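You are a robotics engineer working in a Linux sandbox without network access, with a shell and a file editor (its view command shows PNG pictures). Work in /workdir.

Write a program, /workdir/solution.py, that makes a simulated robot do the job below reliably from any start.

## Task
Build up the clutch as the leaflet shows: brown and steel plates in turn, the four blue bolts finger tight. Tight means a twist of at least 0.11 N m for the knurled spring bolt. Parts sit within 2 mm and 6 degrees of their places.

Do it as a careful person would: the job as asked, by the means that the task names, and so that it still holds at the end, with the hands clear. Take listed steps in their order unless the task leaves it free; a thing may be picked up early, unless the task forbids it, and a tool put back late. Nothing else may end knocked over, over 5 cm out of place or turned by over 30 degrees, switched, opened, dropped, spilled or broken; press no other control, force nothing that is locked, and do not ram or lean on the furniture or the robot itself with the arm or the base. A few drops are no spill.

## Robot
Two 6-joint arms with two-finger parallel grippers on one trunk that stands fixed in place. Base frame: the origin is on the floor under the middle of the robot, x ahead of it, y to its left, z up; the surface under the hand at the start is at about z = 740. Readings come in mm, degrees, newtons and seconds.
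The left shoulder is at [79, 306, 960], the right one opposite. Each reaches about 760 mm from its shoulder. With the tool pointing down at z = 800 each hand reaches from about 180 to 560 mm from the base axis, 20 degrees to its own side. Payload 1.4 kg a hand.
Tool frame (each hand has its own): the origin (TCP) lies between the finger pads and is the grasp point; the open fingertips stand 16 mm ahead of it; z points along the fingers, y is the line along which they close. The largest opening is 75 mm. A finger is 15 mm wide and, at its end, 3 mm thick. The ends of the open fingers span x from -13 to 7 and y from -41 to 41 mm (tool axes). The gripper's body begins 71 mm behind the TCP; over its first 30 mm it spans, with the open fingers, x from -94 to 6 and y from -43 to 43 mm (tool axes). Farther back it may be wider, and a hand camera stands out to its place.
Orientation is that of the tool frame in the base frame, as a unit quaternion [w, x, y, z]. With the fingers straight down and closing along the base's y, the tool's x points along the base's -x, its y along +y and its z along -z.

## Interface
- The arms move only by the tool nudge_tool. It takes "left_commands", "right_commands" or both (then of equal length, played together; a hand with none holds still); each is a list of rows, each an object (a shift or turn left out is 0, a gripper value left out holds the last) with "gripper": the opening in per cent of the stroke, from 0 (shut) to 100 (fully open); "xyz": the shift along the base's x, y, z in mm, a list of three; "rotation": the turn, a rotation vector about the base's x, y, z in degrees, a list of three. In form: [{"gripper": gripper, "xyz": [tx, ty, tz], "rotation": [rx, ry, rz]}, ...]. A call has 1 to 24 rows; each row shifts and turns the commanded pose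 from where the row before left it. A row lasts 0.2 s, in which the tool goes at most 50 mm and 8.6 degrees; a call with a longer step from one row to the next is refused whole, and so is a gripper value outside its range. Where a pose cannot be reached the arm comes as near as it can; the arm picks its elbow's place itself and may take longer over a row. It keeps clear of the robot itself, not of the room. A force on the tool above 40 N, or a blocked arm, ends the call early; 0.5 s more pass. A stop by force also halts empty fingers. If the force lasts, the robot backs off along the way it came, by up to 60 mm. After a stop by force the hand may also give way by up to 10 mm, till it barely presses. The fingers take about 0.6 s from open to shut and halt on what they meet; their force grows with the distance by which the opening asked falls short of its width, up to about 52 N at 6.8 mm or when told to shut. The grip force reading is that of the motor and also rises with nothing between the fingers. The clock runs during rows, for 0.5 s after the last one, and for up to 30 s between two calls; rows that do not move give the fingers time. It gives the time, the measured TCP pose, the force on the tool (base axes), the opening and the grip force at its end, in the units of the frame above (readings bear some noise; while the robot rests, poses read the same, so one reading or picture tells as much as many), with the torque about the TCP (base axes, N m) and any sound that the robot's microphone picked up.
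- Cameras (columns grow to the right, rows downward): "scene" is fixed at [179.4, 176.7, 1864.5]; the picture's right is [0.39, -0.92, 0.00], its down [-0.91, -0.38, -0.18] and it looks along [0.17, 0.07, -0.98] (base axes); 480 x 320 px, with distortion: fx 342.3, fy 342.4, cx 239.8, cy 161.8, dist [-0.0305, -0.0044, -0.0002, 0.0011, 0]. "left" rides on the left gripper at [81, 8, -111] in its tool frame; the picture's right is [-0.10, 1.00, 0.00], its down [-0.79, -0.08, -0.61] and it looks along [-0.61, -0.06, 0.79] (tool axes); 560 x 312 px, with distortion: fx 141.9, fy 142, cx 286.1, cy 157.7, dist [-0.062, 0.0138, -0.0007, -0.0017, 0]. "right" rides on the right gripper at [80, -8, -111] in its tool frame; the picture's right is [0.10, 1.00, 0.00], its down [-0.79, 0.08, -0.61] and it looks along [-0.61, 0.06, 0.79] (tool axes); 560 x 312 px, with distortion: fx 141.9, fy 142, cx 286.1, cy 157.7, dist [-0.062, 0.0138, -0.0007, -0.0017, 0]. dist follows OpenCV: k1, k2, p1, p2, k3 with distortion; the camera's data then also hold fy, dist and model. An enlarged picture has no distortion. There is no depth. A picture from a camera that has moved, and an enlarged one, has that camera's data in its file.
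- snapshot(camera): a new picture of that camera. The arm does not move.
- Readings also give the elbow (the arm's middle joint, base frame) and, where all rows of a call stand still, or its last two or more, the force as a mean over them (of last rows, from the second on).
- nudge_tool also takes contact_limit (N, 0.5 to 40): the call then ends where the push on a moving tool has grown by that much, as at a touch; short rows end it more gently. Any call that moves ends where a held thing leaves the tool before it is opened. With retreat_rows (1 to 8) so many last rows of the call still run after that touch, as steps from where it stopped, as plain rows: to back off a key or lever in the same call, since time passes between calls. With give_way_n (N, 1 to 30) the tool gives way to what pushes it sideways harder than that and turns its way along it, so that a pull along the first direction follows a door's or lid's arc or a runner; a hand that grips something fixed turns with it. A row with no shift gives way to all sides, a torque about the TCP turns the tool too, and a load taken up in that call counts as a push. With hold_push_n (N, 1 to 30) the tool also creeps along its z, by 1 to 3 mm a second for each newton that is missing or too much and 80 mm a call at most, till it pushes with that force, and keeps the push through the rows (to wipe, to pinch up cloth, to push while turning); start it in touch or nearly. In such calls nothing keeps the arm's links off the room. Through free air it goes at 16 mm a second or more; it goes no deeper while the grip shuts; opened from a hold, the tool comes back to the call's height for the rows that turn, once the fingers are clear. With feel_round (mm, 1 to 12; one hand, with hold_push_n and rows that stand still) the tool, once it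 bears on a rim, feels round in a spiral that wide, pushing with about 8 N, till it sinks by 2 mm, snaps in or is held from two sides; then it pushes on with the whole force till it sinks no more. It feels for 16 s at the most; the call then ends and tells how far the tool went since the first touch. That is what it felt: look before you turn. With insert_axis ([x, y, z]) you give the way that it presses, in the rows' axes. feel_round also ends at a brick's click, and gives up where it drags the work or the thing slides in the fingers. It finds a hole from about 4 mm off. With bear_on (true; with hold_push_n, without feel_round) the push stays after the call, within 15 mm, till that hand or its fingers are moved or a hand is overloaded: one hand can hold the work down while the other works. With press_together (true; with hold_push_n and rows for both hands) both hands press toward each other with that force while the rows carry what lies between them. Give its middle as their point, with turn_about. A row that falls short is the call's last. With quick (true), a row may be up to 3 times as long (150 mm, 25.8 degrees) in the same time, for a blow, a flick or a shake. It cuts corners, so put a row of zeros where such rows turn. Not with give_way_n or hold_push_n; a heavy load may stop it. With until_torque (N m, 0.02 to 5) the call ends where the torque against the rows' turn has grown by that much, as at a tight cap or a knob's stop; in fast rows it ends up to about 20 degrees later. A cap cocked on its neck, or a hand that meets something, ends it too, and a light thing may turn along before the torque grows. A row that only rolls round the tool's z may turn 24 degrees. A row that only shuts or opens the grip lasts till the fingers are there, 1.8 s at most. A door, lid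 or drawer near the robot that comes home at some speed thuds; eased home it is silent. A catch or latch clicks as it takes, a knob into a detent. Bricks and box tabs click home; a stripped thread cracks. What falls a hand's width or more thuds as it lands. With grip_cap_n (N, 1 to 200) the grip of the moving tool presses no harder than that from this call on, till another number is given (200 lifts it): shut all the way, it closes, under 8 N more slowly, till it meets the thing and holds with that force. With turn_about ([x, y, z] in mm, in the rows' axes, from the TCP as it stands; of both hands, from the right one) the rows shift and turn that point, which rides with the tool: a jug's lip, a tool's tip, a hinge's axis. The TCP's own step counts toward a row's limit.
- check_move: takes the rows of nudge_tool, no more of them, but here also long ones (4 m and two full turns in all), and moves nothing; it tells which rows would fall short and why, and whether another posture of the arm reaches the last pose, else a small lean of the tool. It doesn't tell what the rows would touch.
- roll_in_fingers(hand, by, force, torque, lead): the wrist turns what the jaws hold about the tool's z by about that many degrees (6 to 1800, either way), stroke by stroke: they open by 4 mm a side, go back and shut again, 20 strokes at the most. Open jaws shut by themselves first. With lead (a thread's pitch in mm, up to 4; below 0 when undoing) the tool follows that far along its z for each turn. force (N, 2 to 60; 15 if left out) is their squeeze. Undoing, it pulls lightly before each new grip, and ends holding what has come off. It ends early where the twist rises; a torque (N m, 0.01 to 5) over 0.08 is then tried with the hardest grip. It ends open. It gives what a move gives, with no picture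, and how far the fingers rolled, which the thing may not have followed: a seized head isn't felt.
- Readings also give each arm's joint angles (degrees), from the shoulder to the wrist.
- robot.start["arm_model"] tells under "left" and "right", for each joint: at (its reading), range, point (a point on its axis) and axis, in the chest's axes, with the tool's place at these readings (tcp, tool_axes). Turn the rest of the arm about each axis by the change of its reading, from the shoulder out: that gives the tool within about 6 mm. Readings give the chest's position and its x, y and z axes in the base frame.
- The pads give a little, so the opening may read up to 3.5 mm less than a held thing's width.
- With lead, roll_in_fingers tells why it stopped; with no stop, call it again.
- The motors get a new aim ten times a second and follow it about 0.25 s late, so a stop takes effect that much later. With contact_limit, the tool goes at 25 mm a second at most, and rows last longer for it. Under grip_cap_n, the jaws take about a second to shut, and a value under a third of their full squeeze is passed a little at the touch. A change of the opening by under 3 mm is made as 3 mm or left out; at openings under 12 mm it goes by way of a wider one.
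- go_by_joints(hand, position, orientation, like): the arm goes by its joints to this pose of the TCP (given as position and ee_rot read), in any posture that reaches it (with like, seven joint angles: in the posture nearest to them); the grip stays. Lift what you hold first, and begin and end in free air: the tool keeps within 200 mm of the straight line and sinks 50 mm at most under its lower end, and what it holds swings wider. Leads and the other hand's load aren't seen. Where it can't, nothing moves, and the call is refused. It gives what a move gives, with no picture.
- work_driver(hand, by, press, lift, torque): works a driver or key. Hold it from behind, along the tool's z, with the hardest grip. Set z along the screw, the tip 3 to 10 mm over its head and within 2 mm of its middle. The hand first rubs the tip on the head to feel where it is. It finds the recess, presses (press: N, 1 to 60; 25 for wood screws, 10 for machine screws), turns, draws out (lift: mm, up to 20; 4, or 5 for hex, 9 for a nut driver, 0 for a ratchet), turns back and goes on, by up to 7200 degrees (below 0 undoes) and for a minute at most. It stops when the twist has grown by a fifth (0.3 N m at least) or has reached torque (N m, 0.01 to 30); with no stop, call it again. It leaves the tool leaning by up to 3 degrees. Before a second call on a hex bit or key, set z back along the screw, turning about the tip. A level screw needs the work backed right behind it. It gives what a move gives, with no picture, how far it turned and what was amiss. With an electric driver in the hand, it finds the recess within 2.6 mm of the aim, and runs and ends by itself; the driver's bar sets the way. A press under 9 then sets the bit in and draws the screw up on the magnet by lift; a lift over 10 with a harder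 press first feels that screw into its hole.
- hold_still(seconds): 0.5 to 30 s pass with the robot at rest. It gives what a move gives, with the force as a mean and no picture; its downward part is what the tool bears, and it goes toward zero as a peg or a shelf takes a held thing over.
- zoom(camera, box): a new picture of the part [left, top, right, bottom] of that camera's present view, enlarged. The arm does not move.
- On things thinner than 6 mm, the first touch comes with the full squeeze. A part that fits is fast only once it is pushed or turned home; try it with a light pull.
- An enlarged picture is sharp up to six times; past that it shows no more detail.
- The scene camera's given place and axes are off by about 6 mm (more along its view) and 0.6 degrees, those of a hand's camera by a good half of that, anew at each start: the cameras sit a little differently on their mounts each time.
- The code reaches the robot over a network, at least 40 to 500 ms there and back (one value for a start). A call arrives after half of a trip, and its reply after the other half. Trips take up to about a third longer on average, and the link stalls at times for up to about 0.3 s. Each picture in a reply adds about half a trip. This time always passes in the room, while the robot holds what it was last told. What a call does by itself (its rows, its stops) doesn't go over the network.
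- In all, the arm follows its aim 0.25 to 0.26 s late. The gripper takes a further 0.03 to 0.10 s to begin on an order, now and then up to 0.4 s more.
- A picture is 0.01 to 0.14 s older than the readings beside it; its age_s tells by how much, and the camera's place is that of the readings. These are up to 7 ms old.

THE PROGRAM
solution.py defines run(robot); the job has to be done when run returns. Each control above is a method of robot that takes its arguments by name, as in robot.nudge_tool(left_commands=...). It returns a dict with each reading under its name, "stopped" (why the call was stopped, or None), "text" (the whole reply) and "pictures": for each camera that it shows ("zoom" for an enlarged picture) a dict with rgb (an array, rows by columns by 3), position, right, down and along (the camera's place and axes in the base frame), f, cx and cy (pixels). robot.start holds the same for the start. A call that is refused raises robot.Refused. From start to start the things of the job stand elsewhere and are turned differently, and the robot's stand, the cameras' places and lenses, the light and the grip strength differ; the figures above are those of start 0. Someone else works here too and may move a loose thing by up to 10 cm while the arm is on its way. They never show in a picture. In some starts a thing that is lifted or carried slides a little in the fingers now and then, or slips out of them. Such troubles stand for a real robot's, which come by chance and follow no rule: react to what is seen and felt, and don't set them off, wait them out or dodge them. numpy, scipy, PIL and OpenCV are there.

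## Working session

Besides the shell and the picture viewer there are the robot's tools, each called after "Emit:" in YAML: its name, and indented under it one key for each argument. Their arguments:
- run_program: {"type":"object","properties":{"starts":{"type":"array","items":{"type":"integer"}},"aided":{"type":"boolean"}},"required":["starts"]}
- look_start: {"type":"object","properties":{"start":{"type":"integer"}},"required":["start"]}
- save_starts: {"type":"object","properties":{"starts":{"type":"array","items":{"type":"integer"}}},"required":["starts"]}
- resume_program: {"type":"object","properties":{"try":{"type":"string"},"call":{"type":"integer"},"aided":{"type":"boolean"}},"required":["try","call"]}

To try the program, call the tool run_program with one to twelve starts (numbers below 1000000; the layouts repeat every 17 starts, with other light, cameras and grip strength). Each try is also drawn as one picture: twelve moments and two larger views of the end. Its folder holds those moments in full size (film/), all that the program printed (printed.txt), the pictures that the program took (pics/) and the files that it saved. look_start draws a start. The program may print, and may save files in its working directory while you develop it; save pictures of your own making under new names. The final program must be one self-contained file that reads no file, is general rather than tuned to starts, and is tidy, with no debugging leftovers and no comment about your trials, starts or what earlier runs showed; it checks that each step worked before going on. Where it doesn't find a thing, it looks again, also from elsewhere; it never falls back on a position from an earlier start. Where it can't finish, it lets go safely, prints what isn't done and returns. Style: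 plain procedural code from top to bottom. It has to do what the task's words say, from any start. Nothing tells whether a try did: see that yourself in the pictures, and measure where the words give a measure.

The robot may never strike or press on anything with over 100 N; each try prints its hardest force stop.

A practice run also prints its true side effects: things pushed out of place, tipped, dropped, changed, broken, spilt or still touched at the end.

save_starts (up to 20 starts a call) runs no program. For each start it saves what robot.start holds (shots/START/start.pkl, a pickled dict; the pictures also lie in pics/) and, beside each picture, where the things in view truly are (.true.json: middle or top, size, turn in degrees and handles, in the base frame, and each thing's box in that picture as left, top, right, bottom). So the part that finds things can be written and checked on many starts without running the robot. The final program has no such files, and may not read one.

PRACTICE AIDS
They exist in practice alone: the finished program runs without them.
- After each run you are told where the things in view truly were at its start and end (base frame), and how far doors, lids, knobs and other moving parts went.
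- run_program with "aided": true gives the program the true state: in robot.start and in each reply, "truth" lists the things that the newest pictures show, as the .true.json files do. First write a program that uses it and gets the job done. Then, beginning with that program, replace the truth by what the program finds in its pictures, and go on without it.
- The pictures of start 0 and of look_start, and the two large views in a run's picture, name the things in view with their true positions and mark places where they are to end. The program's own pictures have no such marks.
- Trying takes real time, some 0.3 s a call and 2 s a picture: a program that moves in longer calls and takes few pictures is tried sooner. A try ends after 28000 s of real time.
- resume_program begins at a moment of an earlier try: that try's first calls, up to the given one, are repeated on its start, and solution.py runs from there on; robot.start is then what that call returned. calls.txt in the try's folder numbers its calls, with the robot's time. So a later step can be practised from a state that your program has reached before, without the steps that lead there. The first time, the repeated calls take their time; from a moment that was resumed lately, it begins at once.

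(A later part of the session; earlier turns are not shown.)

```bash
cd /workdir && sed -n 1,330p src/h_handle.py
```

```text
# ---------------------------------------------------------------- choosing a grip
# A site is where a part is taken or set: the part's pose there, the things round it, and how wide the fingers open.
# A target is the place where a part first meets its guide or its ground, the landmark to steer by, and how far to go on.

BLADE = np.c_[[FINGER_FRONT] * 2 + FINGER_BACK[::-1], np.zeros(7), [FINGER_DEPTHS[0], FINGER_END] + FINGER_DEPTHS[::-1]]
FINGERTIPS = {"tip": 0.0, "touch": 3.5, "offset": 0.0}
BODY_FACE = np.array([-44.0, 0.0, -71.0])
BODY_RADIUS = 50.0
BODY_RIM = np.array([BODY_FACE + polar(BODY_RADIUS, a, z) for a in range(0, 360, 30) for z in (0, -30)])
CAMERA_BODY = np.array([89.0, 0.0, -122.0])
CAMERA_LENS = np.array([81.0, 0.0, -111.0])
TRUNK_FRONT = 195.0
OUT_OF_REACH = 500.0
EASY_REACH = 635.0
FLOOR_LEANS = range(-35, 50, 7)
LANE = (0, 55, 105)


def grasp_pose(part, heading, lean, side=1):
    """The tool's pose in the part's frame, with the middle of the pads' level chord on the part."""
    R = tool_rotation(heading, lean)
    outward, height = (BLADE @ R.T @ np.c_[polar(1, heading), [0, 0, 1]]).T
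    lowest = height.argmin()
    level = height[lowest] + part["touch"] - part["tip"]
    middle = (np.interp(level, height[lowest::-1], outward[lowest::-1]) + np.interp(level, height[lowest:], outward[lowest:])) / 2
    return frame(polar(side * part["offset"], heading + 90) - polar(middle, heading, height[lowest] - part["tip"]), R)


def fingertips(T, opening):
    """The corners of the fingers' ends."""
    return apply(T, [[x, side * (opening / 2 + 2), FINGER_END] for x in BLADE[1:3, 0] for side in (1, -1)])


def solid_points(T, solids):
    """Points on a thing's tubes."""
    points = [polar(outer, a, z) + [*centre, 0] for centre, _, outer, low, high in solids
              for a in np.arange(0, 360, max(5, 170 / outer)) for z in np.arange(high, low, -6)]
    return apply(T, np.reshape(points, (-1, 3)))


def site_at(bot, hand, place, opening, things=(), **more):
    """The site at a place.  In the way are the basket, the green tray's rim and empty sockets, and the given things."""
    shift = bot["shift"][hand]
    solids = [(T, KINDS[name]["solids"]) for name, T in things]
    solids += [(flat(*T[:2, 3], TABLE), [((0, 0), 0, 8.5, 6, SOCKET_TOPS[name])]) for name, T in bot["vacated"] if name in SOCKET_TOPS]
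    points = [solid_points(T, tubes) for T, tubes in solids if 8 < apart(T, place) < 190]
    points += [apply(T, tray_outline(67, 107, 12, 12, ANY, np.zeros(3))[:, :3]) for T in bot["places"]["green tray"]]
    points = np.vstack(points + [solid_points(locate(bot, "basket"), bot["solids"] + KINDS["basket"]["solids"][:1])])
    return {"pose": shift @ place, "back": inv(shift), "opening": opening, "rails": False, "floor": 0.0, "screens": [], "failed": [], "hover": [],
            "obstacles": apply(shift, points[np.linalg.norm(points - place[:3, 3], axis=1) < 190]), **more}


def source_site(bot, hand, part, place, things):
    """Plates lie on rails that run away from the robot, so the fingers have to close across them."""
    shift = bot["shift"][hand]
    return site_at(bot, hand, place, part["width"] + part["gap"], things, rails=part["offset"] > 0 and tilt_of(place) < 8,
                   floor=lowest_of(part, place) if part["fallen"] else 0.0, marks=part_outline(part, shift @ place, 2),
                   screens=[(shift @ T, KINDS[name]["solids"]) for name, T in things if 8 < apart(T, place) < 130 and name in SMALL_PARTS],
                   failed=[shift @ T for T in bot["failed grips"] if apart(T, place) < part["radius"] + 25],
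                   hover=[T for T in [bot["pose"][hand]] if apart(T, shift @ place) < part["offset"] + 35])


def target_site(bot, hand, part, target):
    site = site_at(bot, hand, target["place"] @ flat(0, 0, -max(0, target["need"]) - target["extra"]), part["width"] + 3, rails=target["rails"])
    return {**site, "obstacles": np.zeros((0, 3))} if part["offset"] else site


def sink_of(site, T):
    """How far the open fingers reach under the floor on which a fallen part lies."""
    return site["floor"] - fingertips(site["back"] @ T, site["opening"])[:, 2].min()


def reach_cost(hand, T):
    """How awkward a tool pose is, counting the lift from it."""
    if abs(wrap(heading_of(T) - bearing_of(T[:3, 3], shoulder(hand)))) > 95:
        return np.inf
    margin = min(joint_margin(hand, T), joint_margin(hand, raised(T, max(30.0, CARRY_HEIGHT + 25 - T[2, 3]))))
    if margin < 0:
        return np.inf
    q = inverse(hand, T)
    front = min(apply(T, CAMERA_BODY)[0], apply(T, BODY_RIM)[:, 0].min() + 5)
    return 0.5 * abs(q[5]) + abs(q[4] - 90) + 10 * max(0.0, TRUNK_FRONT - front) + 4 * max(0.0, 70 - q[2]) + 100 * max(0.0, 4 - margin)


def site_cost(hand, T, site):
    """How awkward a tool pose is at a site, with how near the hand and its camera come to other things."""
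    cost, placed_tool = reach_cost(hand, T), site["back"] @ T
    if cost > OUT_OF_REACH:
        return np.inf
    sink = max(0.0, sink_of(site, T))
    if sink > 8 or min(apply(placed_tool, CAMERA_BODY)[2] - 18, apply(placed_tool, BODY_RIM)[:, 2].min()) + sink < TABLE + 17:
        return np.inf
    points = apply(inv(T), site["obstacles"])
    body = np.maximum(np.hypot(*(points - BODY_FACE)[:, :2].T) - BODY_RADIUS, points[:, 2] - BODY_FACE[2])
    clearance = np.minimum(np.linalg.norm(points - CAMERA_BODY, axis=1) - 18, body - 3).min(initial=99)
    points = points[in_fingers(points, site["opening"], 5)]
    cost += sum(more for margin, more in ((0.5, 150), (2, 40), (3.5, 20), (5, 10)) if clearance < margin or in_fingers(points, site["opening"], margin).any())
    cost += sum(120 * behind_solids(apply(inv(pose), site["marks"]), apply(inv(pose) @ T, CAMERA_LENS), solids).mean() for pose, solids in site["screens"])
    cost += sum(110 * np.exp(-apart(failed, T) / 60 - angle_between(failed, T) / 45) for failed in site["failed"])
    cost += sum(np.clip(0.5 * angle_between(hover, T) - 7, 0, 30) for hover in site["hover"])
    cost += 6 * max(0.0, TABLE + 12 - fingertips(placed_tool, 0)[:, 2].min() - sink) * (site["floor"] > 0)
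    return cost + 15 * sink + 8 * site["rails"] * max(0.0, abs(wrap(heading_of(placed_tool), 180)) - 25)


def turn_costs(hand, site, grasp, step):
    return {turn: site_cost(hand, site["pose"] @ flat(0, 0, 0, turn) @ grasp, site) for turn in range(0, 360, step)}


def plan_grasp(bot, hand, part, place, things, target):
    """The easiest grip with which the hand can take the part at its place and set it at the target, or None."""
    first, step = part["headings"]
    ends = [place] + [place @ frame((0, 0, part["top"]), rot(0, 180))] * (part["name"] in REVERSIBLE and tilt_of(place) > 60)
    sources, goal, plans = [source_site(bot, hand, part, end, things) for end in ends], target_site(bot, hand, part, target), []
    for lean, side in [(lean, side) for lean in range(8, 57, 4) for side in ((1, -1) if part["offset"] else (1,))]:
        grasp = grasp_pose(part, first, lean, side)
        setting = turn_costs(hand, goal, grasp, step)
        for k, source in enumerate(sources) if min(setting.values()) < OUT_OF_REACH else ():
            for turn, cost in turn_costs(hand, source, grasp, step).items():
                cost += min(setting[other % 360] for other in range(turn, turn + 360, part["period"] or step))
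                plans.append((cost + lean, lean, side, first + turn, k))
    cost, lean, side, heading, k = min(plans, default=[np.inf] * 5)
    if cost > OUT_OF_REACH + 150 * part["fallen"]:
        return None
    return {"cost": cost, "hand": hand, "part": part, "site": sources[k], "target": target, "grasp": grasp_pose(part, heading, lean, side),
            "pivot": polar(side * part["offset"], heading + 90, part["touch"])}


def basket_target(bot, part, spot):
    return {"place": locate(bot, "basket") @ flat(*spot, part["mouth"]), "landmark": "basket", "need": part["need"], "extra": part["extra"],
            "tolerance": part["tolerance"], "rails": False, "guided": True}


def landmark_for(bot, place):
    """The basket or the green tray, whichever stands nearer to a place."""
    return min([name for name in ("basket", "green tray") if bot["places"][name]], key=lambda name: apart(bot["places"][name][0], place))


def noted_parts(bot):
    return [(name, T) for name in KINDS if "width" in KINDS[name] for T in bot["places"][name]]


def free_places(bot, names):
    """Where parts of these kinds were taken away and nothing stands now, by kinds and the nearest first."""
    return [T for name in names for other, T in sorted(bot["vacated"], key=lambda entry: distance_from(BUILDER, entry[1]))
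            if other == name and all(apart(T, taken) > KINDS[name]["radius"] + 12 for _, taken in noted_parts(bot))]


def stands_for(bot, part, names):
    """Targets for setting a part down upright.  The pressure plate is narrower underneath than the rails are long."""
    places = [flat(*T[:3, 3]) @ (flat(-20, 0, 0, 45) if part["name"] == "pressure plate" else np.eye(4)) for T in free_places(bot, names)]
    return [{"place": T, "landmark": landmark_for(bot, T), "need": -5.0, "extra": 3.5, "tolerance": 3.5, "rails": part["offset"] > 0,
             "guided": False} for T in places]


def clearings(bot):
    """Places with a bare floor: the lane between the brown plates' rails, and where pusher and springs stood."""
    rails = [T[:2, 3] for name, T in bot["vacated"] if name == "brown plate"]
    lane = [flat(*(np.min(rails, axis=0) + np.max(rails, axis=0)) / 2 - [nearer, 0], TABLE + 4) for nearer in LANE if len(rails) > 3]
    return lane + [flat(*T[:2, 3], TABLE + 4) for T in free_places(bot, ["pusher", "spring"])[:3]]


def floor_costs(bot, hand):
    """How awkward it is to touch the floor, by clearing, heading and lean.  Only the lane is roomy."""
    sites = [site_at(bot, hand, place, 36.0, noted_parts(bot)) for place in clearings(bot)]
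    costs = {(k, heading, lean): site_cost(hand, site["pose"] @ grasp_pose(FINGERTIPS, heading, lean), site) + 60 * (k >= len(LANE)) + 5 * k
             for k, site in enumerate(sites) for heading in range(0, 360, 15) for lean in FLOOR_LEANS}
    return {key: cost for key, cost in costs.items() if cost < OUT_OF_REACH}


def plan_laying(part, axis, costs, builder_costs):
    """Where and how to lay down a part whose axis points this way in the hand, so that the builder can take it again for the
    basket: the pusher upright, the others on their sides.  Gives (cost, clearing, heading, lean)."""
    options, on_side = [(np.inf, 0, 0, 0)], part["name"] in REVERSIBLE + ["bolt"]
    for lean in FLOOR_LEANS:
        pointing = tool_rotation(0, lean) @ axis
        tilt, turn = np.degrees(np.arccos(np.clip(pointing[2], -1, 1))), 15 * round(bearing_of(pointing) / 15)
        for (k, heading, _), cost in [entry for entry in costs.items() if entry[0][2] == lean]:
            ends = [(k, (heading + turn + end) % 360, FLOOR_LEANS[0]) for end in (0, 180 * (part["name"] in REVERSIBLE))]
            onward = min(builder_costs.get(key, 400.0) for key in ends) if on_side else 0.0
            options.append((cost + onward + 6 * abs(tilt - 90 * on_side), k, heading, lean))
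    return min(options)


def plan_turning(bot, hand, part, place, things):
    """The easiest grip, across it or by its ends, with which the hand can take a fallen small part to a clearing, or None."""
    costs, builder_costs = floor_costs(bot, hand), floor_costs(bot, BUILDER)
    along, tilt, plans = bearing_of(place[:3, 2]), tilt_of(place), []
    grips = [(part, [along, along + 180] if 15 < tilt < 165 else range(0, 360, 15))]
    if abs(tilt - 90) < 12 and part["name"] != "pusher":
        ends = {"width": part["top"] - part["low"], "touch": (part["top"] + part["low"]) / 2, "squeeze": 15}
        grips.append(({**part, **ends}, [along + 90, along - 90]))
    for gripped, headings in grips:
        site, point = source_site(bot, hand, gripped, place, things), apply(place, [0, 0, gripped["touch"]])
        depth = {"tip": -np.clip(point[2] - site["floor"], 1.0, part["radius"] + 1), "touch": 0.0, "offset": 0.0}
        for lean, heading in [(lean, heading) for lean in FLOOR_LEANS for heading in headings]:
            grasp = inv(place) @ frame(point) @ grasp_pose(depth, heading, lean)
            cost = site_cost(hand, site["pose"] @ grasp, site) + 2 * max(0, 7 - lean) + 0.5 * lean + 40 * (gripped is not part)
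            if cost < OUT_OF_REACH:
                plans.append({"cost": cost + plan_laying(part, grasp[2, :3], costs, builder_costs)[0], "hand": hand, "part": gripped,
                              "site": site, "target": None, "grasp": grasp, "pivot": np.array([0, 0, gripped["touch"]])})
    return min([plan for plan in plans if plan["cost"] < np.inf], key=lambda plan: plan["cost"], default=None)


def choose_route(bot, part, place, things, target, far):
    """Which hand takes the part, with which grip and where to: the builder to the basket if that is easy, else either hand to
    a nearer place.  A small part that has tipped over goes to a clearing first, where there is room to take it from the side."""
    nearer = EASY_REACH if part["fallen"] else distance_from(BUILDER, place) - 30
    best, any_stand = [[stand for stand in stands_for(bot, part, names) if distance_from(BUILDER, stand["place"]) < nearer]
                       for names in (part["stands"][:1], part["stands"])]
    routes = [(HELPER, stand) for stand in best[:2] if far] + [(BUILDER, target)] + [(hand, stand) for stand in any_stand[:4] for hand in SIDE]
    turnings = [(hand, None) for hand in SIDE if part["fallen"] and part["name"] in SMALL_PARTS]
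    cramped = tilt_of(place) > 70 and all(apart(place, clearing) > 40 for clearing in clearings(bot))
    for choices in (turnings * cramped + routes, turnings):
        plans = []
        for hand, goal in choices:
            plan = plan_grasp(bot, hand, part, place, things, goal) if goal else plan_turning(bot, hand, part, place, things)
            plans += [(site_cost(hand, plan["site"]["pose"] @ plan["grasp"], plan["site"]), plan)] if plan else []
            if plans and plans[-1][0] < OUT_OF_REACH / 2:
                break
        if plans:
            strain, plan = min(plans, key=lambda entry: entry[0])
            say('plan', plan['hand'], part['name'], plan['target'] and plan['target']['place'][:3, 3].round(), 'w', plan['part']['width'], 'head', round(heading_of(plan['site']['pose'] @ plan['grasp'])), 'lean', round(180 - tilt_of(plan['site']['pose'] @ plan['grasp'])), round(180 - tilt_of(plan['grasp'])), 'cost', round(strain), round(plan['cost']))
            return plan
    rule_out(bot, part, place)
    raise RuntimeError(f"the {part['name']} is out of reach")


# ---------------------------------------------------------------- steering by pictures
# A sighting is the tool's goal as the newest picture shows it, the way up from there, and the point of the tool that counts.

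def miss_of(bot, hand, seen):
    """How far the hand is from a sighted goal: sideways (a vector), above it, and turned."""
    here = bot["pose"][hand]
    miss = apply(here, seen["point"]) - apply(seen["goal"], seen["point"])
    above = float(miss @ seen["up"])
    return miss - above * seen["up"], above, angle_between(here, seen["goal"])


def way_again(bot, hand, seen, height, clear):
    """Legs that rise to `clear` over the goal and come down to `height` over it.  Small misses are partly chance,
    so they are only partly made up for."""
    here, up = bot["pose"][hand], seen["up"]
    aside, above, turn = miss_of(bot, hand, seen)
    R = seen["goal"][:3, :3] if turn > 1.2 else here[:3, :3]
    point = apply(here, seen["point"])
    for miss in (aside, (above - height) * up):
        point = point - miss * np.clip(0.4 + np.linalg.norm(miss) / 6, 0.55, 1.0)
    legs = [(raised(here, clear - above, up), 12)] if clear - above > 2 else []
    return legs + way_down(hand, frame(point - R @ seen["point"], R), max(clear - height, 13.0), up)


def steer(bot, hand, sight, height, clear, tolerance, heights, angle=2.0, ground=0.0):
    """Comes down again and again till a picture shows the hand at `height` over the goal, or resting on something
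    within `ground` over that.  Gives that sighting."""
    pressed, blocked = 0.0, 0
    for attempt in range(12):
        seen = sight()
        aside, above, turn = miss_of(bot, hand, seen)
        say('   steer', height, 'aside', rot(2, -heading_of(seen['goal'])) @ aside, 'above', above, 'turn', turn, 'pressed', pressed)
        slack = 1 + 0.15 * max(0, attempt - 3)
        down = heights[0] * slack < above - height < max(heights[1] * slack, ground * (pressed > 0))
        if down and np.linalg.norm(aside) < tolerance * slack and turn < angle * slack:
            return seen
        if pressed > 6 and not down and above - height < 14:
            raise RuntimeError("the hand comes down on something")
        far = np.linalg.norm(aside) > 6 or turn > 5
        legs = way_again(bot, hand, seen, max(height, clear) if far else above if down and pressed else height, clear)
        move(bot, hand, legs)
        short = (bot["pose"][hand] - legs[-1][0])[:3, 3] @ seen["up"]
        pressed = pressed + min(short, 4.0) if short > 1.5 else pressed * (down and short > -1.5)
        blocked += "out of reach" in bot["reply"]["text"]
        if blocked > 2:
            raise RuntimeError("the hand can't get to its goal")
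    raise RuntimeError("the hand doesn't settle at its goal")


# ---------------------------------------------------------------- picking

def part_outline(part, pose, extra=0.0):
    return outline(pose, part["radius"] + extra, part["low"] - extra / 2, part["top"] + extra / 2)


def play_in_fingers(part, pose, pivot):
    """Information matrix of a gripped part's pose: it mostly pivots between the pads or slides along its axis."""
    pads = inv(pose) @ frame(apply(pose, pivot))
    moves = np.array([log6(pads @ exp6(0.01 * unit) @ inv(pads)) / 0.01 for unit in np.eye(6)]).T
    loose = part["loose"]
    spread = moves @ np.diag(np.array([loose, 0.3, loose, 3 * loose, part["pitch"], 3 * loose]) ** 2) @ moves.T
    return np.linalg.inv(spread + np.diag([0, 0, 0.7 ** 2, 0, 0, 2.0 ** 2]))


def check_held(bot, hand, view=None):
    """Finds how the held part sits in the fingers."""
    held, tool = bot["held"][hand], bot["pose"][hand]
    shape, guess = held["part"]["bare"], tool @ held["pose"]
    view = view or look(bot, hand, part_outline(held["part"], guess, 5))
    view = {**view, "hidden": covering(bot, hand, with_held=False)}
    starts = [guess] + [T for _, T in shifted_poses(view, visible(view, shape, guess), guess, 25)]
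    pose, share = max([refit(view, shape, T, held["play"], tool @ held["taken"], (9, 6)) for T in starts], key=lambda fit: fit[1])
    draw(view, shape, pose, share, held["part"]["name"])
    if share > held["part"]["sure"] - 0.32:
        held["pose"] = inv(tool) @ pose
    say('   held', share, log6(inv(held['taken']) @ held['pose']), bot['opening'][hand])


def look_round(bot, hand, part, place):
    """From over a place: the part as it lies there, its place, the things round it, and whether it is seen to lie level."""
    name, small = part["name"], part["name"] in SMALL_PARTS
    landmark = landmark_for(bot, place) if part["fallen"] else "green tray" if small else None
    level = bool(landmark and see_landmark(bot, hand, landmark, 30))
    view = look(bot, hand, part_outline(part, bot["shift"][hand] @ place, 50 if small else 40))
    spots, back, things = spots_round(middle_of(part, place), 56 if small else 48), inv(bot["shift"][hand]), []
    if part["fallen"]:
        found = find_fallen(bot, hand, view, name, spots)
        found = [entry[1:] for entry in sorted(found, key=lambda entry: -entry[0] - 0.25 * same_attitude(name, entry[2], place))]
    else:
        things = [(other, back @ T) for other, T in find(bot, hand, view, SMALL_PARTS if small else [name], spots, name)]
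        found = sorted([(part, T) for other, T in things if other == name], key=lambda entry: apart(entry[1], place))
    if not found:
        rule_out(bot, part, place)
        raise RuntimeError(f"the {name} is not where it was seen")
    part, seen = found[0]
    say('found', name, log6(inv(place) @ seen), tilt_of(seen), len(things), level)
    taken = [T for _, T in things] + [place] * (not part["fallen"])
    things += [(other, T) for other, T in noted_parts(bot) if other in SMALL_PARTS and all(apart(T, known) > 14 for known in taken)]
    return part, seen, [(other, T) for other, T in things if T is not seen], level and tilt_of(seen) < (7 if part["fallen"] else 2.5)
```

```bash
cd /workdir && sed -n 331,540p src/h_handle.py; cat src/ha_seat.py
```

```text
def grip(bot, plan, things, level):
    """From over the part: comes down round it, grips it and lifts it."""
    hand, part, site, planned = plan["hand"], plan["part"], plan["site"], plan["site"]["pose"]
    shift, pose, grasp = inv(site["back"]), planned, plan["grasp"]
    things = [(name, shift @ T) for name, T in things]
    along_axis = tilt_of(site["back"] @ pose) < 50 and plan["target"] is not None
    up = pose[:3, 2] if along_axis else shift[:3, 2]
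    to_floor = part["fallen"] and (part["top"] < 5 or sink_of(site, pose @ grasp) > -2.5)
    press = (part["press"] + min(len(site["failed"]), 3)) * to_floor
    if to_floor:
        grasp = inv(pose) @ raised(pose @ grasp, sink_of(site, pose @ grasp) * (part["top"] > 5) - press, up)
    clear = (part_outline(part, pose) @ up).max() - (fingertips(pose @ grasp, 0) @ up).min() + 5
    tumbled = part.get("tilt", 0) > 0
    level, slide = level or "tilt" in part, 5.0 if not tumbled else 0.5 if part["name"] == "push rod" else 2.0
    upright = shift[:3, 2] if level else pose[:3, 2]
    tilt = (0.15 if part["name"] == "bolt" else 0.6) if level else 4.0 if part["fallen"] else 1.5
    bot["failed grips"].append(site["back"] @ pose @ grasp)
    move(bot, hand, way_down(hand, raised(pose @ grasp, clear + 3, up), 13))

    def sight():
        nonlocal pose
        expected = with_tilt(pose, upright, part.get("tilt", 0))
        for radius in (7, 21):
            view = {**look(bot, hand, part_outline(part, pose, radius)), "hidden": covering(bot, hand, others=things)}
            seen, share = search(view, part["shape"], pose, resting(expected, slide, tilt, 3), radius, (0,), 0.9, expected, not tumbled)
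            draw(view, part["shape"], seen, share, part["name"])
            say('   part', share, log6(inv(expected) @ seen))
            if share > 0.4 - 0.07 * tumbled:
                pose = seen
                spin = 0.0 if part["period"] else yaw_of(inv(planned) @ pose)
                return {"goal": pose @ flat(0, 0, 0, -spin) @ grasp, "up": pose[:3, 2] if along_axis else up, "point": [0, 0, FINGER_END]}
        raise RuntimeError(f"the {part['name']} is lost from sight")

    ground = 3 + 1.5 * press + part["radius"] * (to_floor and tumbled)
    seen = steer(bot, hand, sight, 0.0, clear, 1.6 + 0.8 * part["fallen"], (-1.5, 1.2), 2.0 + 2 * part["fallen"], ground)
    taken, pivot = inv(bot["pose"][hand]) @ pose, plan["pivot"]
    if play(bot, hand, [grip_row(0)], grip_cap_n=part["squeeze"]):
        send(bot, hand, [grip_row(0)])
    say('grip', bot['opening'][hand], bot['reply'][hand + '_finger_force'], log6(plan['grasp'] @ taken))
    if not -5 < bot["opening"][hand] - part["width"] < 2:
        send(bot, hand, [grip_row(part["width"] + part["gap"])])
        raise RuntimeError(f"the fingers missed the {part['name']}")
    bot["failed grips"].pop()
    taken = frame([0, -apply(taken, pivot)[1], 0]) @ taken
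    bot["held"][hand] = {"part": part, "pose": taken, "taken": taken, "play": play_in_fingers(part, taken, pivot),
                         "for basket": bool(plan["target"]) and plan["target"]["guided"]}
    return seen["up"]


def pick(bot, part, place, target):
    """Takes the part at a place, by the route that suits what a close look shows.  Gives that plan."""
    name, noted, far = part["name"], place, distance_from(BUILDER, place) > EASY_REACH + 65 * (part["name"] == "brown plate")
    things, level, hand = [entry for entry in noted_parts(bot) if entry[0] in SMALL_PARTS], False, None
    for side in SIDE if name in SMALL_PARTS else ():
        bot["shift"][side] = bot["last shift"].get((side, landmark_for(bot, place)), bot["shift"][side])
    for turn in range(5):
        plan = choose_route(bot, part, place, things, target, far)
        goal = plan["site"]["pose"] @ plan["grasp"]
        hover = raised(goal, part_outline(part, plan["site"]["pose"])[:, 2].max() - fingertips(goal, 0)[:, 2].min() + 45)
        opening = plan["part"]["width"] + part["gap"]
        if plan["hand"] == hand and (turn > 1 or angle_between(bot["pose"][hand], hover) < 15):
            break
        hand = plan["hand"]
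        park(bot, OTHER[hand])
        travel(bot, hand, hover, opening)
        part, place, things, level = look_round(bot, hand, part, place)
    else:
        raise RuntimeError(f"neither hand gets at the {name}")
    if apart(bot["pose"][hand], hover) > 12 or abs(bot["opening"][hand] - opening) > 3 or angle_between(bot["pose"][hand], hover) > 25:
        travel(bot, hand, hover, opening)
    up = grip(bot, plan, things, level)
    bot["loose"] = None
    if not part["fallen"]:
        forget(bot, name, place)
        origin = flat(*(place if level else noted)[:2, 3], TABLE + part["rest"])
        bot["vacated"] += [(name, origin)] * all(apart(origin, T) > part["radius"] + 10 for _, T in bot["vacated"])
    lift(bot, hand, 40, up)
    return plan


# ---------------------------------------------------------------- setting parts down

def see_target(bot, hand, target, radius=7):
    held = bot["held"][hand]
    near = apart(bot["places"][target["landmark"]][0], target["place"]) < 60
    more = part_outline(held["part"], bot["pose"][hand] @ held["pose"], 3) if near else np.zeros((0, 3))
    view = see_landmark(bot, hand, target["landmark"], radius, more) or see_landmark(bot, hand, target["landmark"], radius + 35, more)
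    if view is None:
        raise RuntimeError(f"the {target['landmark']} is lost from sight")
    return view if near else None


def aim_at(bot, hand, target, offset=0.0):
    """The sighting that has the held part at the target, `offset` farther from the hand."""
    held, place = bot["held"][hand], bot["shift"][hand] @ target["place"]
    goal = place @ flat(0, 0, 0, held["turn"]) @ inv(held["pose"])
    return {"goal": frame(polar(offset, heading_of(goal))) @ goal, "up": place[:3, 2], "point": apply(held["pose"], [0, 0, held["part"]["low"]])}


def lower_in(bot, hand, target):
    """Lowers the held part step by step from where it hovers.  Tells whether it went in, and where the hand was last sent."""
    seen, need = aim_at(bot, hand, target), target["need"]
    sent, aimed = bot["pose"][hand], miss_of(bot, hand, seen)[1]
    step = aimed + np.clip(need + 3, 0, 2.5)
    while True:
        lower = raised(sent, -step, seen["up"])
        move(bot, hand, [(lower, 2.5)], origin=sent)
        sent, aimed = lower, aimed - step
        see_target(bot, hand, target)
        aside, above, turn = miss_of(bot, hand, aim_at(bot, hand, target))
        say('   lower', aimed, 'aside', rot(2, -heading_of(seen['goal'])) @ aside, 'above', above, 'turn', turn, bot['reply'][hand + '_wrist_force'])
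        if above < -need or above - aimed > (3.5 if above > -1 else 7.0):
            return above < -need, sent
        step = np.clip(need + aimed + 1, 3, max(3, 3 - aimed))


def bring(bot, hand, target):
    """Brings the held part into its guide.  A picture tells distance worst, so new tries go a little nearer or farther.
    Gives where the hand was last sent."""
    held = bot["held"][hand]
    part = held["part"]
    bot["shift"][hand] = bot["last shift"].get((hand, target["landmark"]), bot["shift"][hand])
    costs = turn_costs(hand, target_site(bot, hand, part, target), inv(held["pose"]), part["period"] or 5)
    held["turn"] = min(costs, key=costs.get)
    if costs[held["turn"]] == np.inf:
        raise RuntimeError(f"the {part['name']} can't be set as it is held")
    over = max(0, TABLE + POST_TOP - target["place"][2, 3] - part["low"]) + 25
    say('bring', hand, held['part']['name'], held['turn'], costs[held['turn']], inverse(hand, aim_at(bot, hand, target)['goal']))
    travel(bot, hand, raised(aim_at(bot, hand, target)["goal"], over))
    see_target(bot, hand, target, 30)
    check_held(bot, hand)
    goal = aim_at(bot, hand, target)["goal"]
    move(bot, hand, [(raised(goal, over - 5), 12)] + way_down(hand, raised(goal, 12), 13))
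    for offset in (-0.2, -0.9, 0.7, 0.0, -1.7, 1.5, -2.7, 2.5, -4.0, 3.8):
        def sight():
            check_held(bot, hand, see_target(bot, hand, target))
            return aim_at(bot, hand, target, offset)

        seen = steer(bot, hand, sight, 3.5, 12.0, target["tolerance"], (-2.5, 2.5), 1.5)
        again = way_again(bot, hand, seen, 3.5, 12.0)
        entered, sent = lower_in(bot, hand, target)
        if entered:
            return sent
        move(bot, hand, again, origin=sent)
    raise RuntimeError(f"the {held['part']['name']} doesn't go in")


def set_part(bot, hand, target):
    """Sets the held part at the target, lets go and lifts the hand off it."""
    part = bot["held"][hand]["part"]
    sent = bring(bot, hand, target)
    up = bot["shift"][hand][:3, 2]
    if target["extra"]:
        lower = raised(sent, -target["extra"], up)
        move(bot, hand, [(lower, 2.5)], origin=sent)
        sent = lower
    lose_hold(bot, hand)
    send(bot, hand, [grip_row(part["width"] + 3), STILL])
    lift(bot, hand, 55, up, sent)


def set_down(bot, hand, stand):
    name = bot["held"][hand]["part"]["name"]
    set_part(bot, hand, stand)
    note(bot, name, stand["place"])
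    bot["loose"] = None


def lay_down(bot, hand):
    """Lowers the held part in a clearing till it or the fingers touch the floor, and lets go."""
    held = bot["held"][hand]
    cost, k, heading, lean = plan_laying(held["part"], held["pose"][:3, 2], floor_costs(bot, hand), floor_costs(bot, BUILDER))
    if cost == np.inf:
        raise RuntimeError(f"there is no room to lay the {held['part']['name']} down")
    place = clearings(bot)[k] @ grasp_pose(FINGERTIPS, heading, lean)
    lowest = min(lowest_of(held["part"], place @ held["pose"]), TABLE + 4)
    say('lay', hand, cost, k, place[:3, 3], heading, lean, tilt_of(place @ held['pose']), lowest - TABLE)
    travel(bot, hand, bot["shift"][hand] @ raised(place, TABLE + 64 - lowest))
    see_landmark(bot, hand, landmark_for(bot, place), 45)
    move(bot, hand, way_down(hand, bot["shift"][hand] @ raised(place, TABLE + 30 - lowest), 20))
    sent = bot["pose"][hand]
    for _ in range(16):
        lower = raised(sent, -4)
        move(bot, hand, [(lower, 2)], origin=sent)
        sent = lower
        say('   sink', (bot["pose"][hand] - sent)[:3, 3], bot['reply'][hand + '_wrist_force'])
        if (bot["pose"][hand] - sent)[2, 3] > 4.5:
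            break
    lose_hold(bot, hand)
    send(bot, hand, [grip_row(held["part"]["width"] + 8), STILL])
    lift(bot, hand, 60, origin=sent)


def put_away(bot, hand):
    """Sets what the hand holds down where it can be taken again."""
    held = bot["held"][hand]
    park(bot, OTHER[hand])
    for stand in stands_for(bot, held["part"], held["part"]["stands"]):
        if min(turn_costs(hand, target_site(bot, hand, held["part"], stand), inv(held["pose"]), held["part"]["period"] or 5).values()) < OUT_OF_REACH:
            return set_down(bot, hand, stand)
    return lay_down(bot, hand)


# ---------------------------------------------------------------- checking that a part sits

def tipped(direction, angle):
    """A turn that raises the side toward `direction`."""
    return exp6(np.r_[0, 0, 0, polar(angle, direction - 90)])


def see_seat(bot, name, spot, height):
    """A picture of the basket from the builder's hand, and the part's seat in it."""
    part, basket = KINDS[name], locate(bot, "basket")
    view = see_basket(bot, 12, outline(bot["shift"][BUILDER] @ basket, 40, height, height + part["top"] + 12))
    return view, bot["shift"][BUILDER] @ basket @ flat(*spot, height)


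def sits(view, name, seat, doubt):
    """Whether the picture shows the part level on its seat, with this much less of its outline than a sure find."""
    part = KINDS[name]
    fits = [refit(view, part["bare"], seat @ flat(0, 0, 0, yaw), (0.7, 0.7, 1, 1, 1, 2), first=(5, 4)) for yaw in ((0,) if part["period"] else part["yaws"])]
    pose, share = max(fits, key=lambda fit: fit[1])
    off = inv(seat) @ pose
    draw(view, part["bare"], pose, share, name)
    say('SEAT', name, share, log6(off))
    return share > part["sure"] - doubt and abs(off[2, 3]) < 1.7 and tilt_of(off) < 2.5 and right_metal(view, part, pose)


def hang_of(view, name, seat):
    """The pose, in its seat's frame, of a part that hangs on its guide; None if the picture shows no such part."""
    part = KINDS[name]
    room = max(8.0, part["mouth"] + 2 - (seat[2, 3] - TABLE))
    steepest = 12 if part["radius"] > 30 else 36 if part["top"] < 5 else 9
    guesses = [seat @ flat(0, 0, lift) @ tipped(direction, angle) for lift in np.linspace(2, room, int(room / 5) + 2)
               for angle in np.linspace(0, steepest, 4) for direction in range(0, 360 if angle else 1, 45)]
    found = [pair for T in guesses for pair in shifted_poses(view, visible(view, part["bare"], T), T, 12, 1)]
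    fits = [refit(view, part["bare"], T, (2, 2, 4, 5, 5, 3), first=(9, 6, 5)) for _, T in sorted(found, key=lambda pair: -pair[0])[:12]]
    pose, share = max(fits, key=lambda fit: fit[1], default=(seat, 0.0))
    draw(view, part["bare"], pose, share, name)
    say('HANG', name, share, log6(inv(seat) @ pose))
    return inv(seat) @ pose if share > part["sure"] - 0.15 and right_metal(view, part, pose) else None


def press_home(bot, name, spot, height, hang):
    """Presses with the shut fingertips on the high side of a part that hangs."""
    part, hand = KINDS[name], BUILDER
    seat = locate(bot, "basket") @ flat(*spot, height)
    high = bearing_of(-hang[:3, 2])
    tips = {"tip": 0.0, "touch": 0.05, "offset": 0.0}
    _, inner, outer, _, top = max(part["solids"], key=lambda solid: solid[2])
    radius = 0.0 if outer < 5 else max(outer - 7, (inner + outer) / 2 + 0.5, 0.8 * outer)
    options = []
    for aside in range(-180, 180, 15):
        point = apply(hang, hang[:3, :3].T @ polar(radius, high + aside) + [0, 0, top])
        site = site_at(bot, hand, seat @ flat(*point[:2], max(top, point[2] - 8)), 0.0)
        lower = radius * np.sin(np.radians(tilt_of(hang))) * (1 - np.cos(np.radians(aside)))
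        for lean in range(8, 53, 8) if lower < 0.3 * radius * np.sin(np.radians(tilt_of(hang))) + 0.5 else ():
            options += [(cost + lean + 40 * lower, lean, turn, tuple(point)) for turn, cost in turn_costs(hand, site, grasp_pose(tips, 0, lean), 15).items()]
    cost, lean, turn, point = min(options)
    say('tamp', cost, lean, turn, np.array(point), high, tilt_of(hang))
    if cost > OUT_OF_REACH:
        raise RuntimeError(f"the {name} hangs out of reach")
    touch = seat @ frame(point) @ grasp_pose(tips, turn, lean)
    over = max(12.0, POST_TOP + 4 - height - point[2])
    travel(bot, hand, raised(bot["shift"][hand] @ touch, over + 15), 0)

    def sight():
        see_seat(bot, name, spot, height)
        return {"goal": bot["shift"][hand] @ touch, "up": bot["shift"][hand][:3, 2], "point": [FINGER_FRONT, 0, FINGER_END]}

    seen = steer(bot, hand, sight, 4.0, over, 1.4, (-2.5, 2.5))
    sent, depth = bot["pose"][hand], -miss_of(bot, hand, seen)[1]
    while depth < min(point[2] - top + 5, 20) and (bot["pose"][hand] - sent)[2, 3] < 7:
        lower = raised(sent, -4, seen["up"])
        move(bot, hand, [(lower, 2)], origin=sent)
        sent, depth = lower, depth + 4
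        say('   press', depth, (bot["pose"][hand] - sent)[:3, 3], bot['reply'][hand + '_wrist_force'])
    lift(bot, hand, 60, seen["up"], sent)


def settle(bot, name, spot, height):
    """Sees to it that the part that was let go sits.  Tells whether it does."""
    for attempt in range(5):
        view, seat = see_seat(bot, name, spot, height)
        if sits(view, name, seat, 0.12 + 0.02 * attempt):
            return True
        hang = hang_of(view, name, seat)
        if hang is None or (abs(hang[2, 3]) < 1.7 and tilt_of(hang) < 2.5):
            watch_from(bot, BUILDER, seat[:2, 3] + [(0, 0), (0, 90), (0, -90)][attempt % 3], 60)
        elif KINDS[name]["period"] and abs(wrap(yaw_of(hang), KINDS[name]["period"])) > 4 and hang[2, 3] > 6:
            break
        else:
            press_home(bot, name, spot, height, hang)
    return False
```

```bash
cd /workdir && cat src/i_bolts.py src/j_main.py src/z_dev.py
```

```text
# ---------------------------------------------------------------- turning the bolts
# A stroke is a list of tool poses round a post, for fingertips at the level of the post's foot.

BOSS_TOP = 69.0
LEAST_TWIST = 0.11
LIGHT_GRIP, FIRM_GRIP = 14, 40


def bolt_height(bot, post, guesses):
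    """The height of the bolt's head over the table, from a picture; None if it isn't seen in the post."""
    view = see_basket(bot, 12, outline(bot["shift"][BUILDER] @ post, 12, BOLT_TIGHT, max(guesses) + 14))
    axis = bot["shift"][BUILDER] @ post
    view["hidden"] = covering(bot, BUILDER, with_held=False)
    pose, share = max([refit(view, bolt_shape, axis @ flat(0, 0, guess), (0.25, 0.25, 3, 0.3, 0.3, 1), first=(6, 5)) for guess in guesses],
                      key=lambda fit: fit[1])
    off = (inv(axis) @ pose)[:3, 3]
    draw(view, bolt_shape, pose, share, 'bolt')
    say('   bolt', share, off)
    return off[2] if share > 0.5 and np.hypot(*off[:2]) < 2.5 and BOLT_TIGHT - 2 < off[2] < 81 else None


def find_head(bot, spot):
    """Like bolt_height, for a bolt at any depth, with more looks from other sides if need be."""
    post = locate(bot, "basket") @ flat(*spot, 0)
    head = bolt_height(bot, post, np.arange(BOLT_TIGHT, 80, 2))
    for aside in [(0, 0), (0, 90), (0, -90)]:
        if head is None:
            watch_from(bot, BUILDER, post[:2, 3] + aside, 60)
            head = bolt_height(bot, post, np.arange(BOLT_TIGHT, 80, 2))
    return head


def plan_stroke(bot, post):
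    """The longest easy clockwise stroke round the post, and its angle."""
    axis = bot["shift"][BUILDER] @ post
    toward = bearing_of(axis[:3, 3], shoulder(BUILDER)) - yaw_of(axis)
    options = []
    for lean in range(12, 57, 4):
        ends = []
        for way in (1, -1):
            for swing in range(0, 76, 4):
                T = axis @ flat(0, 0, 80) @ grasp_pose(FINGERTIPS, toward + way * swing, lean)
                if joint_margin(BUILDER, T) < 7 or inverse(BUILDER, T)[2] < 47 or apply(T, CAMERA_BODY)[0] < TRUNK_FRONT:
                    break
            ends.append(swing - 4)
        options.append((sum(ends) - 1.3 * lean, lean, ends))
    _, lean, (before, after) = max(options)
    if before + after < 20:
        raise RuntimeError("the bolt is out of reach")
    say('stroke', lean, before, after)
    headings = np.linspace(toward + before, toward - after, int(np.ceil((before + after) / 34)) + 1)
    return [post @ grasp_pose(FINGERTIPS, heading, lean) for heading in headings], before + after


def stroke_sighting(bot, pose, height):
    return {"goal": bot["shift"][BUILDER] @ raised(pose, height), "up": bot["shift"][BUILDER][:3, 2], "point": [0, 0, FINGER_END]}


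def learn_stroke(bot, stroke, height, opening):
    """Swings the empty hand over the bolt.  Gives where it has to be sent for each pose of the stroke, and where it is sent now."""
    def sight(pose=stroke[0]):
        see_basket(bot, 20)
        return stroke_sighting(bot, pose, height)

    travel(bot, BUILDER, stroke_sighting(bot, stroke[0], height)["goal"], opening)
    path = [steer(bot, BUILDER, sight, 0.0, 13.0, 3.0, (-2.0, 3.0), 3.0)["goal"]]
    sent = bot["pose"][BUILDER]
    for before, pose in zip(stroke, stroke[1:]):
        goal = path[-1] @ inv(before) @ pose
        move(bot, BUILDER, [(goal, 12)], origin=sent)
        sent = goal
        shift, turn = difference(bot["pose"][BUILDER], sight(pose)["goal"])
        say('   learn', shift, turn)
        path.append(frame(goal[:3, 3] + shift, exp6(np.r_[0, 0, 0, turn])[:3, :3] @ goal[:3, :3]))
    return path, sent


def twist_on(bot, post):
    """The torque with which the bolt bears against the hand, about the post, with the joints' friction in it."""
    axis, reply = bot["shift"][BUILDER] @ post, bot["reply"]
    lever = (bot["pose"][BUILDER] - axis)[:3, 3] / 1000
    return float((np.array(reply[BUILDER + "_moment"]) + np.cross(lever, reply[BUILDER + "_wrist_force"])) @ axis[:3, 2])


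def swing(bot, sent, poses, squeeze):
    """Grips the bolt and turns the hand through the poses.  The fingers may slide round the head.  Gives where the hand is sent now."""
    rows = [grip_row(0)] + rows_through(sent, [(T, 12) for T in poses]) + [STILL] * 3
    stopped = play(bot, BUILDER, rows, grip_cap_n=squeeze)
    if stopped and "left the tool" not in stopped:
        raise RuntimeError(f"the {BUILDER} arm stopped: {stopped}")
    return bot["pose"][BUILDER] if stopped else poses[-1]


def swing_back(bot, sent, passed, start, width):
    """Lets go of the bolt, swings back over the poses that were passed, well over the boss, and comes down at the start."""
    rows = rows_through(sent, [(raised(T, 16), 8) for T in [sent] + passed[::-1]] + way_down(BUILDER, start, 16))
    rows[3].update(grip_row(width + 14))
    send(bot, BUILDER, [grip_row(width + 4)] + rows + [STILL])


def tighten(bot, spot, head):
    """Turns the bolt that stands in a post, stroke by stroke, till it is down and a firm grip has twice felt it tight."""
    post, width = locate(bot, "basket") @ flat(*spot, 0), KINDS["bolt"]["width"]
    stroke, angle = plan_stroke(bot, post)
    learned, sent = learn_stroke(bot, stroke, head + 19, width + 14)
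    start = raised(learned[0], -16.5)
    move(bot, BUILDER, [(T, 12) for T in learned[-2:0:-1]] + way_down(BUILDER, start, 16), origin=sent)
    free, felt, doubts = [], 0, 0

    def sight():
        nonlocal head, doubts
        seen = bolt_height(bot, post, head + np.array([0, -2, 2]))
        head, doubts = (head, doubts + 1) if seen is None else ((head + seen) / 2, doubts)
        return stroke_sighting(bot, stroke[0], max(head + 2.5, BOSS_TOP + 2))

    for count in range(int(360 * 11 / angle)):
        goal = steer(bot, BUILDER, sight, 0.0, 15.0, 3.0, (-1.8, 1.8), 4.0)["goal"]
        sent = bot["pose"][BUILDER]
        start = frame((sent + goal)[:3, 3] / 2, goal[:3, :3])
        path = [frame((goal - learned[0])[:3, 3]) @ T for T in learned[1:]]
        if head > BOLT_TIGHT + 1.5 and count < 360 * 8 / angle or not free:
            made, sent = len(path), swing(bot, sent, path, LIGHT_GRIP)
            free.append(twist_on(bot, post))
            say('  stroke', count, 'head', head, 'twist', free[-1], bot['opening'][BUILDER], bot['reply']['left_finger_force'], (bot['pose'][BUILDER] - path[-1])[:3, 3], bot['reply']['left_wrist_force'])
        else:
            for made in range(1, len(path) + 1):
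                sent = swing(bot, sent, [path[made - 1]], FIRM_GRIP)
                twist = twist_on(bot, post) - np.clip(np.median(free), -0.05, 0.15)
                say('  firm', count, made, 'head', head, 'twist', twist, bot['opening'][BUILDER], bot['reply']['left_finger_force'], (bot['pose'][BUILDER] - path[made - 1])[:3, 3], np.linalg.norm(difference(bot['pose'][BUILDER], path[made - 1])[1]))
                if twist > 1.4 * LEAST_TWIST and bot["opening"][BUILDER] > width - 4 and head < BOLT_TIGHT + 1.3:
                    felt += 1
                    break
        if bot["opening"][BUILDER] > width - 4:
            head, doubts = max(BOLT_TIGHT, head - angle / 360 * made / len(path)), max(0, doubts - 1)
        else:
            doubts += 2
        if felt == 2 or doubts > 5:
            break
        swing_back(bot, sent, path[:made - 1], start, width)
    send(bot, BUILDER, [grip_row(width + 4)])
    lift(bot, BUILDER, 50, bot["shift"][BUILDER][:3, 2], sent)
    if felt < 2:
        raise RuntimeError("the bolt doesn't get tight")


# ---------------------------------------------------------------- the job

MOST_TROUBLES = 10
MOST_ACTIONS = 30


def recover(bot):
    """After a trouble: lifts the hands clear, and makes sure of where the basket and the green tray stand."""
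    for hand in SIDE:
        if bot["pose"][hand][2, 3] < CARRY_HEIGHT + 10:
            if not bot["held"][hand] and bot["opening"][hand] > 4:
                send(bot, hand, [grip_row(bot["opening"][hand] + 6)])
            lift(bot, hand, max(20.0, CARRY_HEIGHT + 25 - bot["pose"][hand][2, 3]))
    check_landmarks(bot)


def fetch(bot, name, spot, troubles):
    """Takes the next part of this kind: into the builder's hand, or else to a place where the builder can take it."""
    plan = pick(bot, *whereabouts(bot, name, troubles), basket_target(bot, KINDS[name], spot))
    if plan["target"] is None:
        lay_down(bot, plan["hand"])
    elif not plan["target"]["guided"]:
        set_down(bot, plan["hand"], plan["target"])


def finish(bot, name, spot, height):
    """Tells whether the part that was let go over its seat sits there, after pressing or turning it home."""
    if apart(bot["pose"][BUILDER], locate(bot, "basket")) > 140:
        watch_from(bot, BUILDER, locate(bot, "basket")[:2, 3], 60)
    if name == "bolt":
        head = find_head(bot, spot)
        if head is None:
            return False
        tighten(bot, spot, head)
    return settle(bot, name, spot, height)


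def build_in(bot, name, spot, height, errors):
    """Does one step of the leaflet, and tells whether it is done."""
    troubles, shaken, tries_with_grip = 0, False, 0
    bot["failed grips"] = []
    for _ in range(MOST_ACTIONS):
        try:
            if shaken:
                recover(bot)
                shaken = False
            holder = next((hand for hand in SIDE if bot["held"][hand]), None)
            tries_with_grip = tries_with_grip + 1 if holder else 0
            if holder and bot["held"][holder]["for basket"] and tries_with_grip % 4 in (1, 2):
                set_part(bot, BUILDER, basket_target(bot, KINDS[name], spot))
            elif holder:
                put_away(bot, holder)
            elif bot["loose"] is not None and np.linalg.norm((bot["loose"] - apply(locate(bot, "basket"), [*spot, 0]))[:2]) < 30 and finish(bot, name, spot, height):
                bot["loose"] = None
                return True
            else:
                fetch(bot, name, spot, troubles)
        except errors as trouble:
            print(f"{name}: {trouble}")
            trouble_hook(bot, name, trouble)
            troubles, shaken = troubles + 1, True
            if troubles > MOST_TROUBLES:
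                break
    return False


def withdraw(bot, errors):
    """Puts down what the hands hold and takes them clear."""
    for hand in SIDE:
        for attempt in range(4):
            try:
                if attempt or bot["steps"]:
                    recover(bot)
                if bot["held"][hand]:
                    put_away(bot, hand)
                park(bot, hand)
                break
            except errors as trouble:
                print(f"{hand} hand: {trouble}")


def build(bot, errors):
    while bot["steps"] and build_in(bot, *bot["steps"][0], errors):
        name, spot, height = bot["steps"].pop(0)
        bot["solids"] += [(spot, inner, outer, low + height, high + height) for _, inner, outer, low, high in KINDS[name]["solids"]]
        done_hook(bot, name, spot)
    withdraw(bot, errors)
    if bot["steps"]:
        print("Not built in:", ", ".join(step[0] for step in bot["steps"]))
    else:
        print("The clutch is built up and its four bolts are tight.")


def run(robot):
    bot, errors = connect(robot), (RuntimeError, ValueError, cv2.error, robot.Refused)
    for hand in SIDE:
        calibrate_mount(bot, hand)
    build(bot, errors)


# ---- development hooks (not part of the final program)
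import time, pickle, traceback
DEV = {'n': 0, 't0': time.time(), 'calls': 0, 't': 0.0}
def say(*a):
    print('[%4d c%d]' % (DEV['t'], DEV['calls']), *[np.round(x, 2).tolist() if isinstance(x, (np.ndarray, float)) else x for x in a], file=open('log.txt', 'a'))
def draw(view, shape, T, share, label):
    if 'im' not in view['slopes']: view['slopes']['im'] = [cv2.resize(np.clip(view['image'], 0, 255).astype(np.uint8)[:, :, ::-1], None, fx=1.5, fy=1.5, interpolation=cv2.INTER_CUBIC), 0]
    im = view['slopes']['im']; E, px, n = edges_in_view(view, T, visible(view, shape, T))
    if len(E):
        off, st = match_edges(view, px, n, E[:, 6:], 2)
        for u, o, s in zip(px, off, st):
            cv2.circle(im[0], tuple(np.round(((u + .5) * 1.5 - .5) * 8).astype(int)), 6, (0, 255, 0) if s > 0 and abs(o) < 1 else (0, 0, 255), -1, cv2.LINE_AA, 3)
    im[1] += 1
    cv2.putText(im[0], '%s %.2f' % (label, share), (4, 18 * im[1]), 0, .5, (0, 255, 255), 1)
    cv2.imwrite('v%04d.jpg' % DEV['calls'], im[0], [1, 80])
_enlarged = enlarged
def enlarged(bot, camera, low, high):
    v = _enlarged(bot, camera, low, high); h = bot['held'].get(camera); DEV['n'] += 1
    pickle.dump(dict(n=DEV['n'], call=DEV['calls'], hand=camera, camera=v['camera'], pose=bot['pose'][camera], mount=bot['mount'][camera], opening=bot['opening'].get(camera, 0), shift=bot['shift'][camera],
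                     places={k: bot['places'][k] for k in ('basket', 'green tray')}, solids=bot['solids'], held=h and {k: h[k] for k in h if k != 'part'}, name=h and h['part']['name'], step=len(STEPS) - len(bot['steps'])), open('views.pkl', 'ab'))
    return v
class Spy:
    def __init__(self, robot): self.r = robot; self.start = robot.start; self.Refused = robot.Refused
    def __getattr__(self, k):
        f = getattr(self.r, k)
        def g(**a):
            if time.time() - DEV['t0'] > DEV.get('limit', 5400): raise TimeoutError('dev limit')
            DEV['calls'] += 1; r = f(**a); DEV['t'] = r.get('t', DEV['t'])
            if r.get('stopped'): say('STOP', r['stopped'], r.get('left_wrist_force'), r.get('right_wrist_force'))
            for l in r.get('text', '').split('\n'):
                if 'sound' in l or 'short' in l: say('TEXT', l[:200])
            return r
        return g
_connect = connect
def connect(robot):
    pickle.dump(robot.start['pictures'], open('lens.pkl', 'wb')); return _connect(Spy(robot))
def true_things(bot, camera='left'):
    t = bot['robot'].snapshot(camera=camera).get('truth') or []; return t['things'] if isinstance(t, dict) else t
WORD = {'pressure plate': 'red pres', 'push rod': 'rod', 'needle bearing': 'bearing', 'spring': 'clutch spring', 'brown plate': 'brown', 'steel plate': 'steel'}
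def keep(bot):
    pickle.dump({k: v for k, v in bot.items() if k not in ('robot', 'reply', 'held', 'lens', 'first scene')}, open('bot%d.pkl' % DEV['calls'], 'wb'))
def done_hook(bot, name, spot):
    t = true_things(bot) if 'truth' in bot['robot'].start else []; b = [x for x in t if 'basket' in x['name']]
    if b:
        c = b[0]['centre']; t = [x for x in t if WORD.get(name, name) in x['name'] and np.hypot(x['centre'][0] - c[0], x['centre'][1] - c[1]) < 70]
        say('TRUE', name, c[:2], b[0]['yaw'], [(x['centre'][0] - c[0], x['centre'][1] - c[1], x['foot_top_z'], x['tilt']) for x in t])
    say('DONE', len(STEPS) - len(bot['steps']), name, 'real %d cpu %d' % (time.time() - DEV['t0'], time.process_time())); keep(bot)
def trouble_hook(bot, name, trouble):
    say('TROUBLE', name, type(trouble).__name__, trouble)
    if not isinstance(trouble, RuntimeError): say(traceback.format_exc())
    keep(bot)
    if bot['loose'] is not None and 'truth' in bot['robot'].start:
        say('LOOSE', name, bot['loose'], [(x['centre'], x['foot_top_z'], x['tilt']) for x in true_things(bot) if WORD.get(name, name) in x['name'] and 'tray' not in x['name']])
ERRORS = lambda robot: (RuntimeError, ValueError, cv2.error, robot.Refused)
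def resume(robot, path):
    bot = pickle.load(open(path, 'rb')); bot['robot'] = Spy(robot); bot['lens'] = bot.get('lens') or pickle.load(open(path.rsplit('/', 1)[0] + '/lens.pkl', 'rb')); bot['held'] = dict.fromkeys(SIDE)
    take_reading(bot, bot['robot'].hold_still(seconds=0.5)); return bot
_run = run
def run(robot):
    try: _run(robot)
    except TimeoutError: say('LIMIT')
    except Exception: say('CRASH', traceback.format_exc()); raise
```

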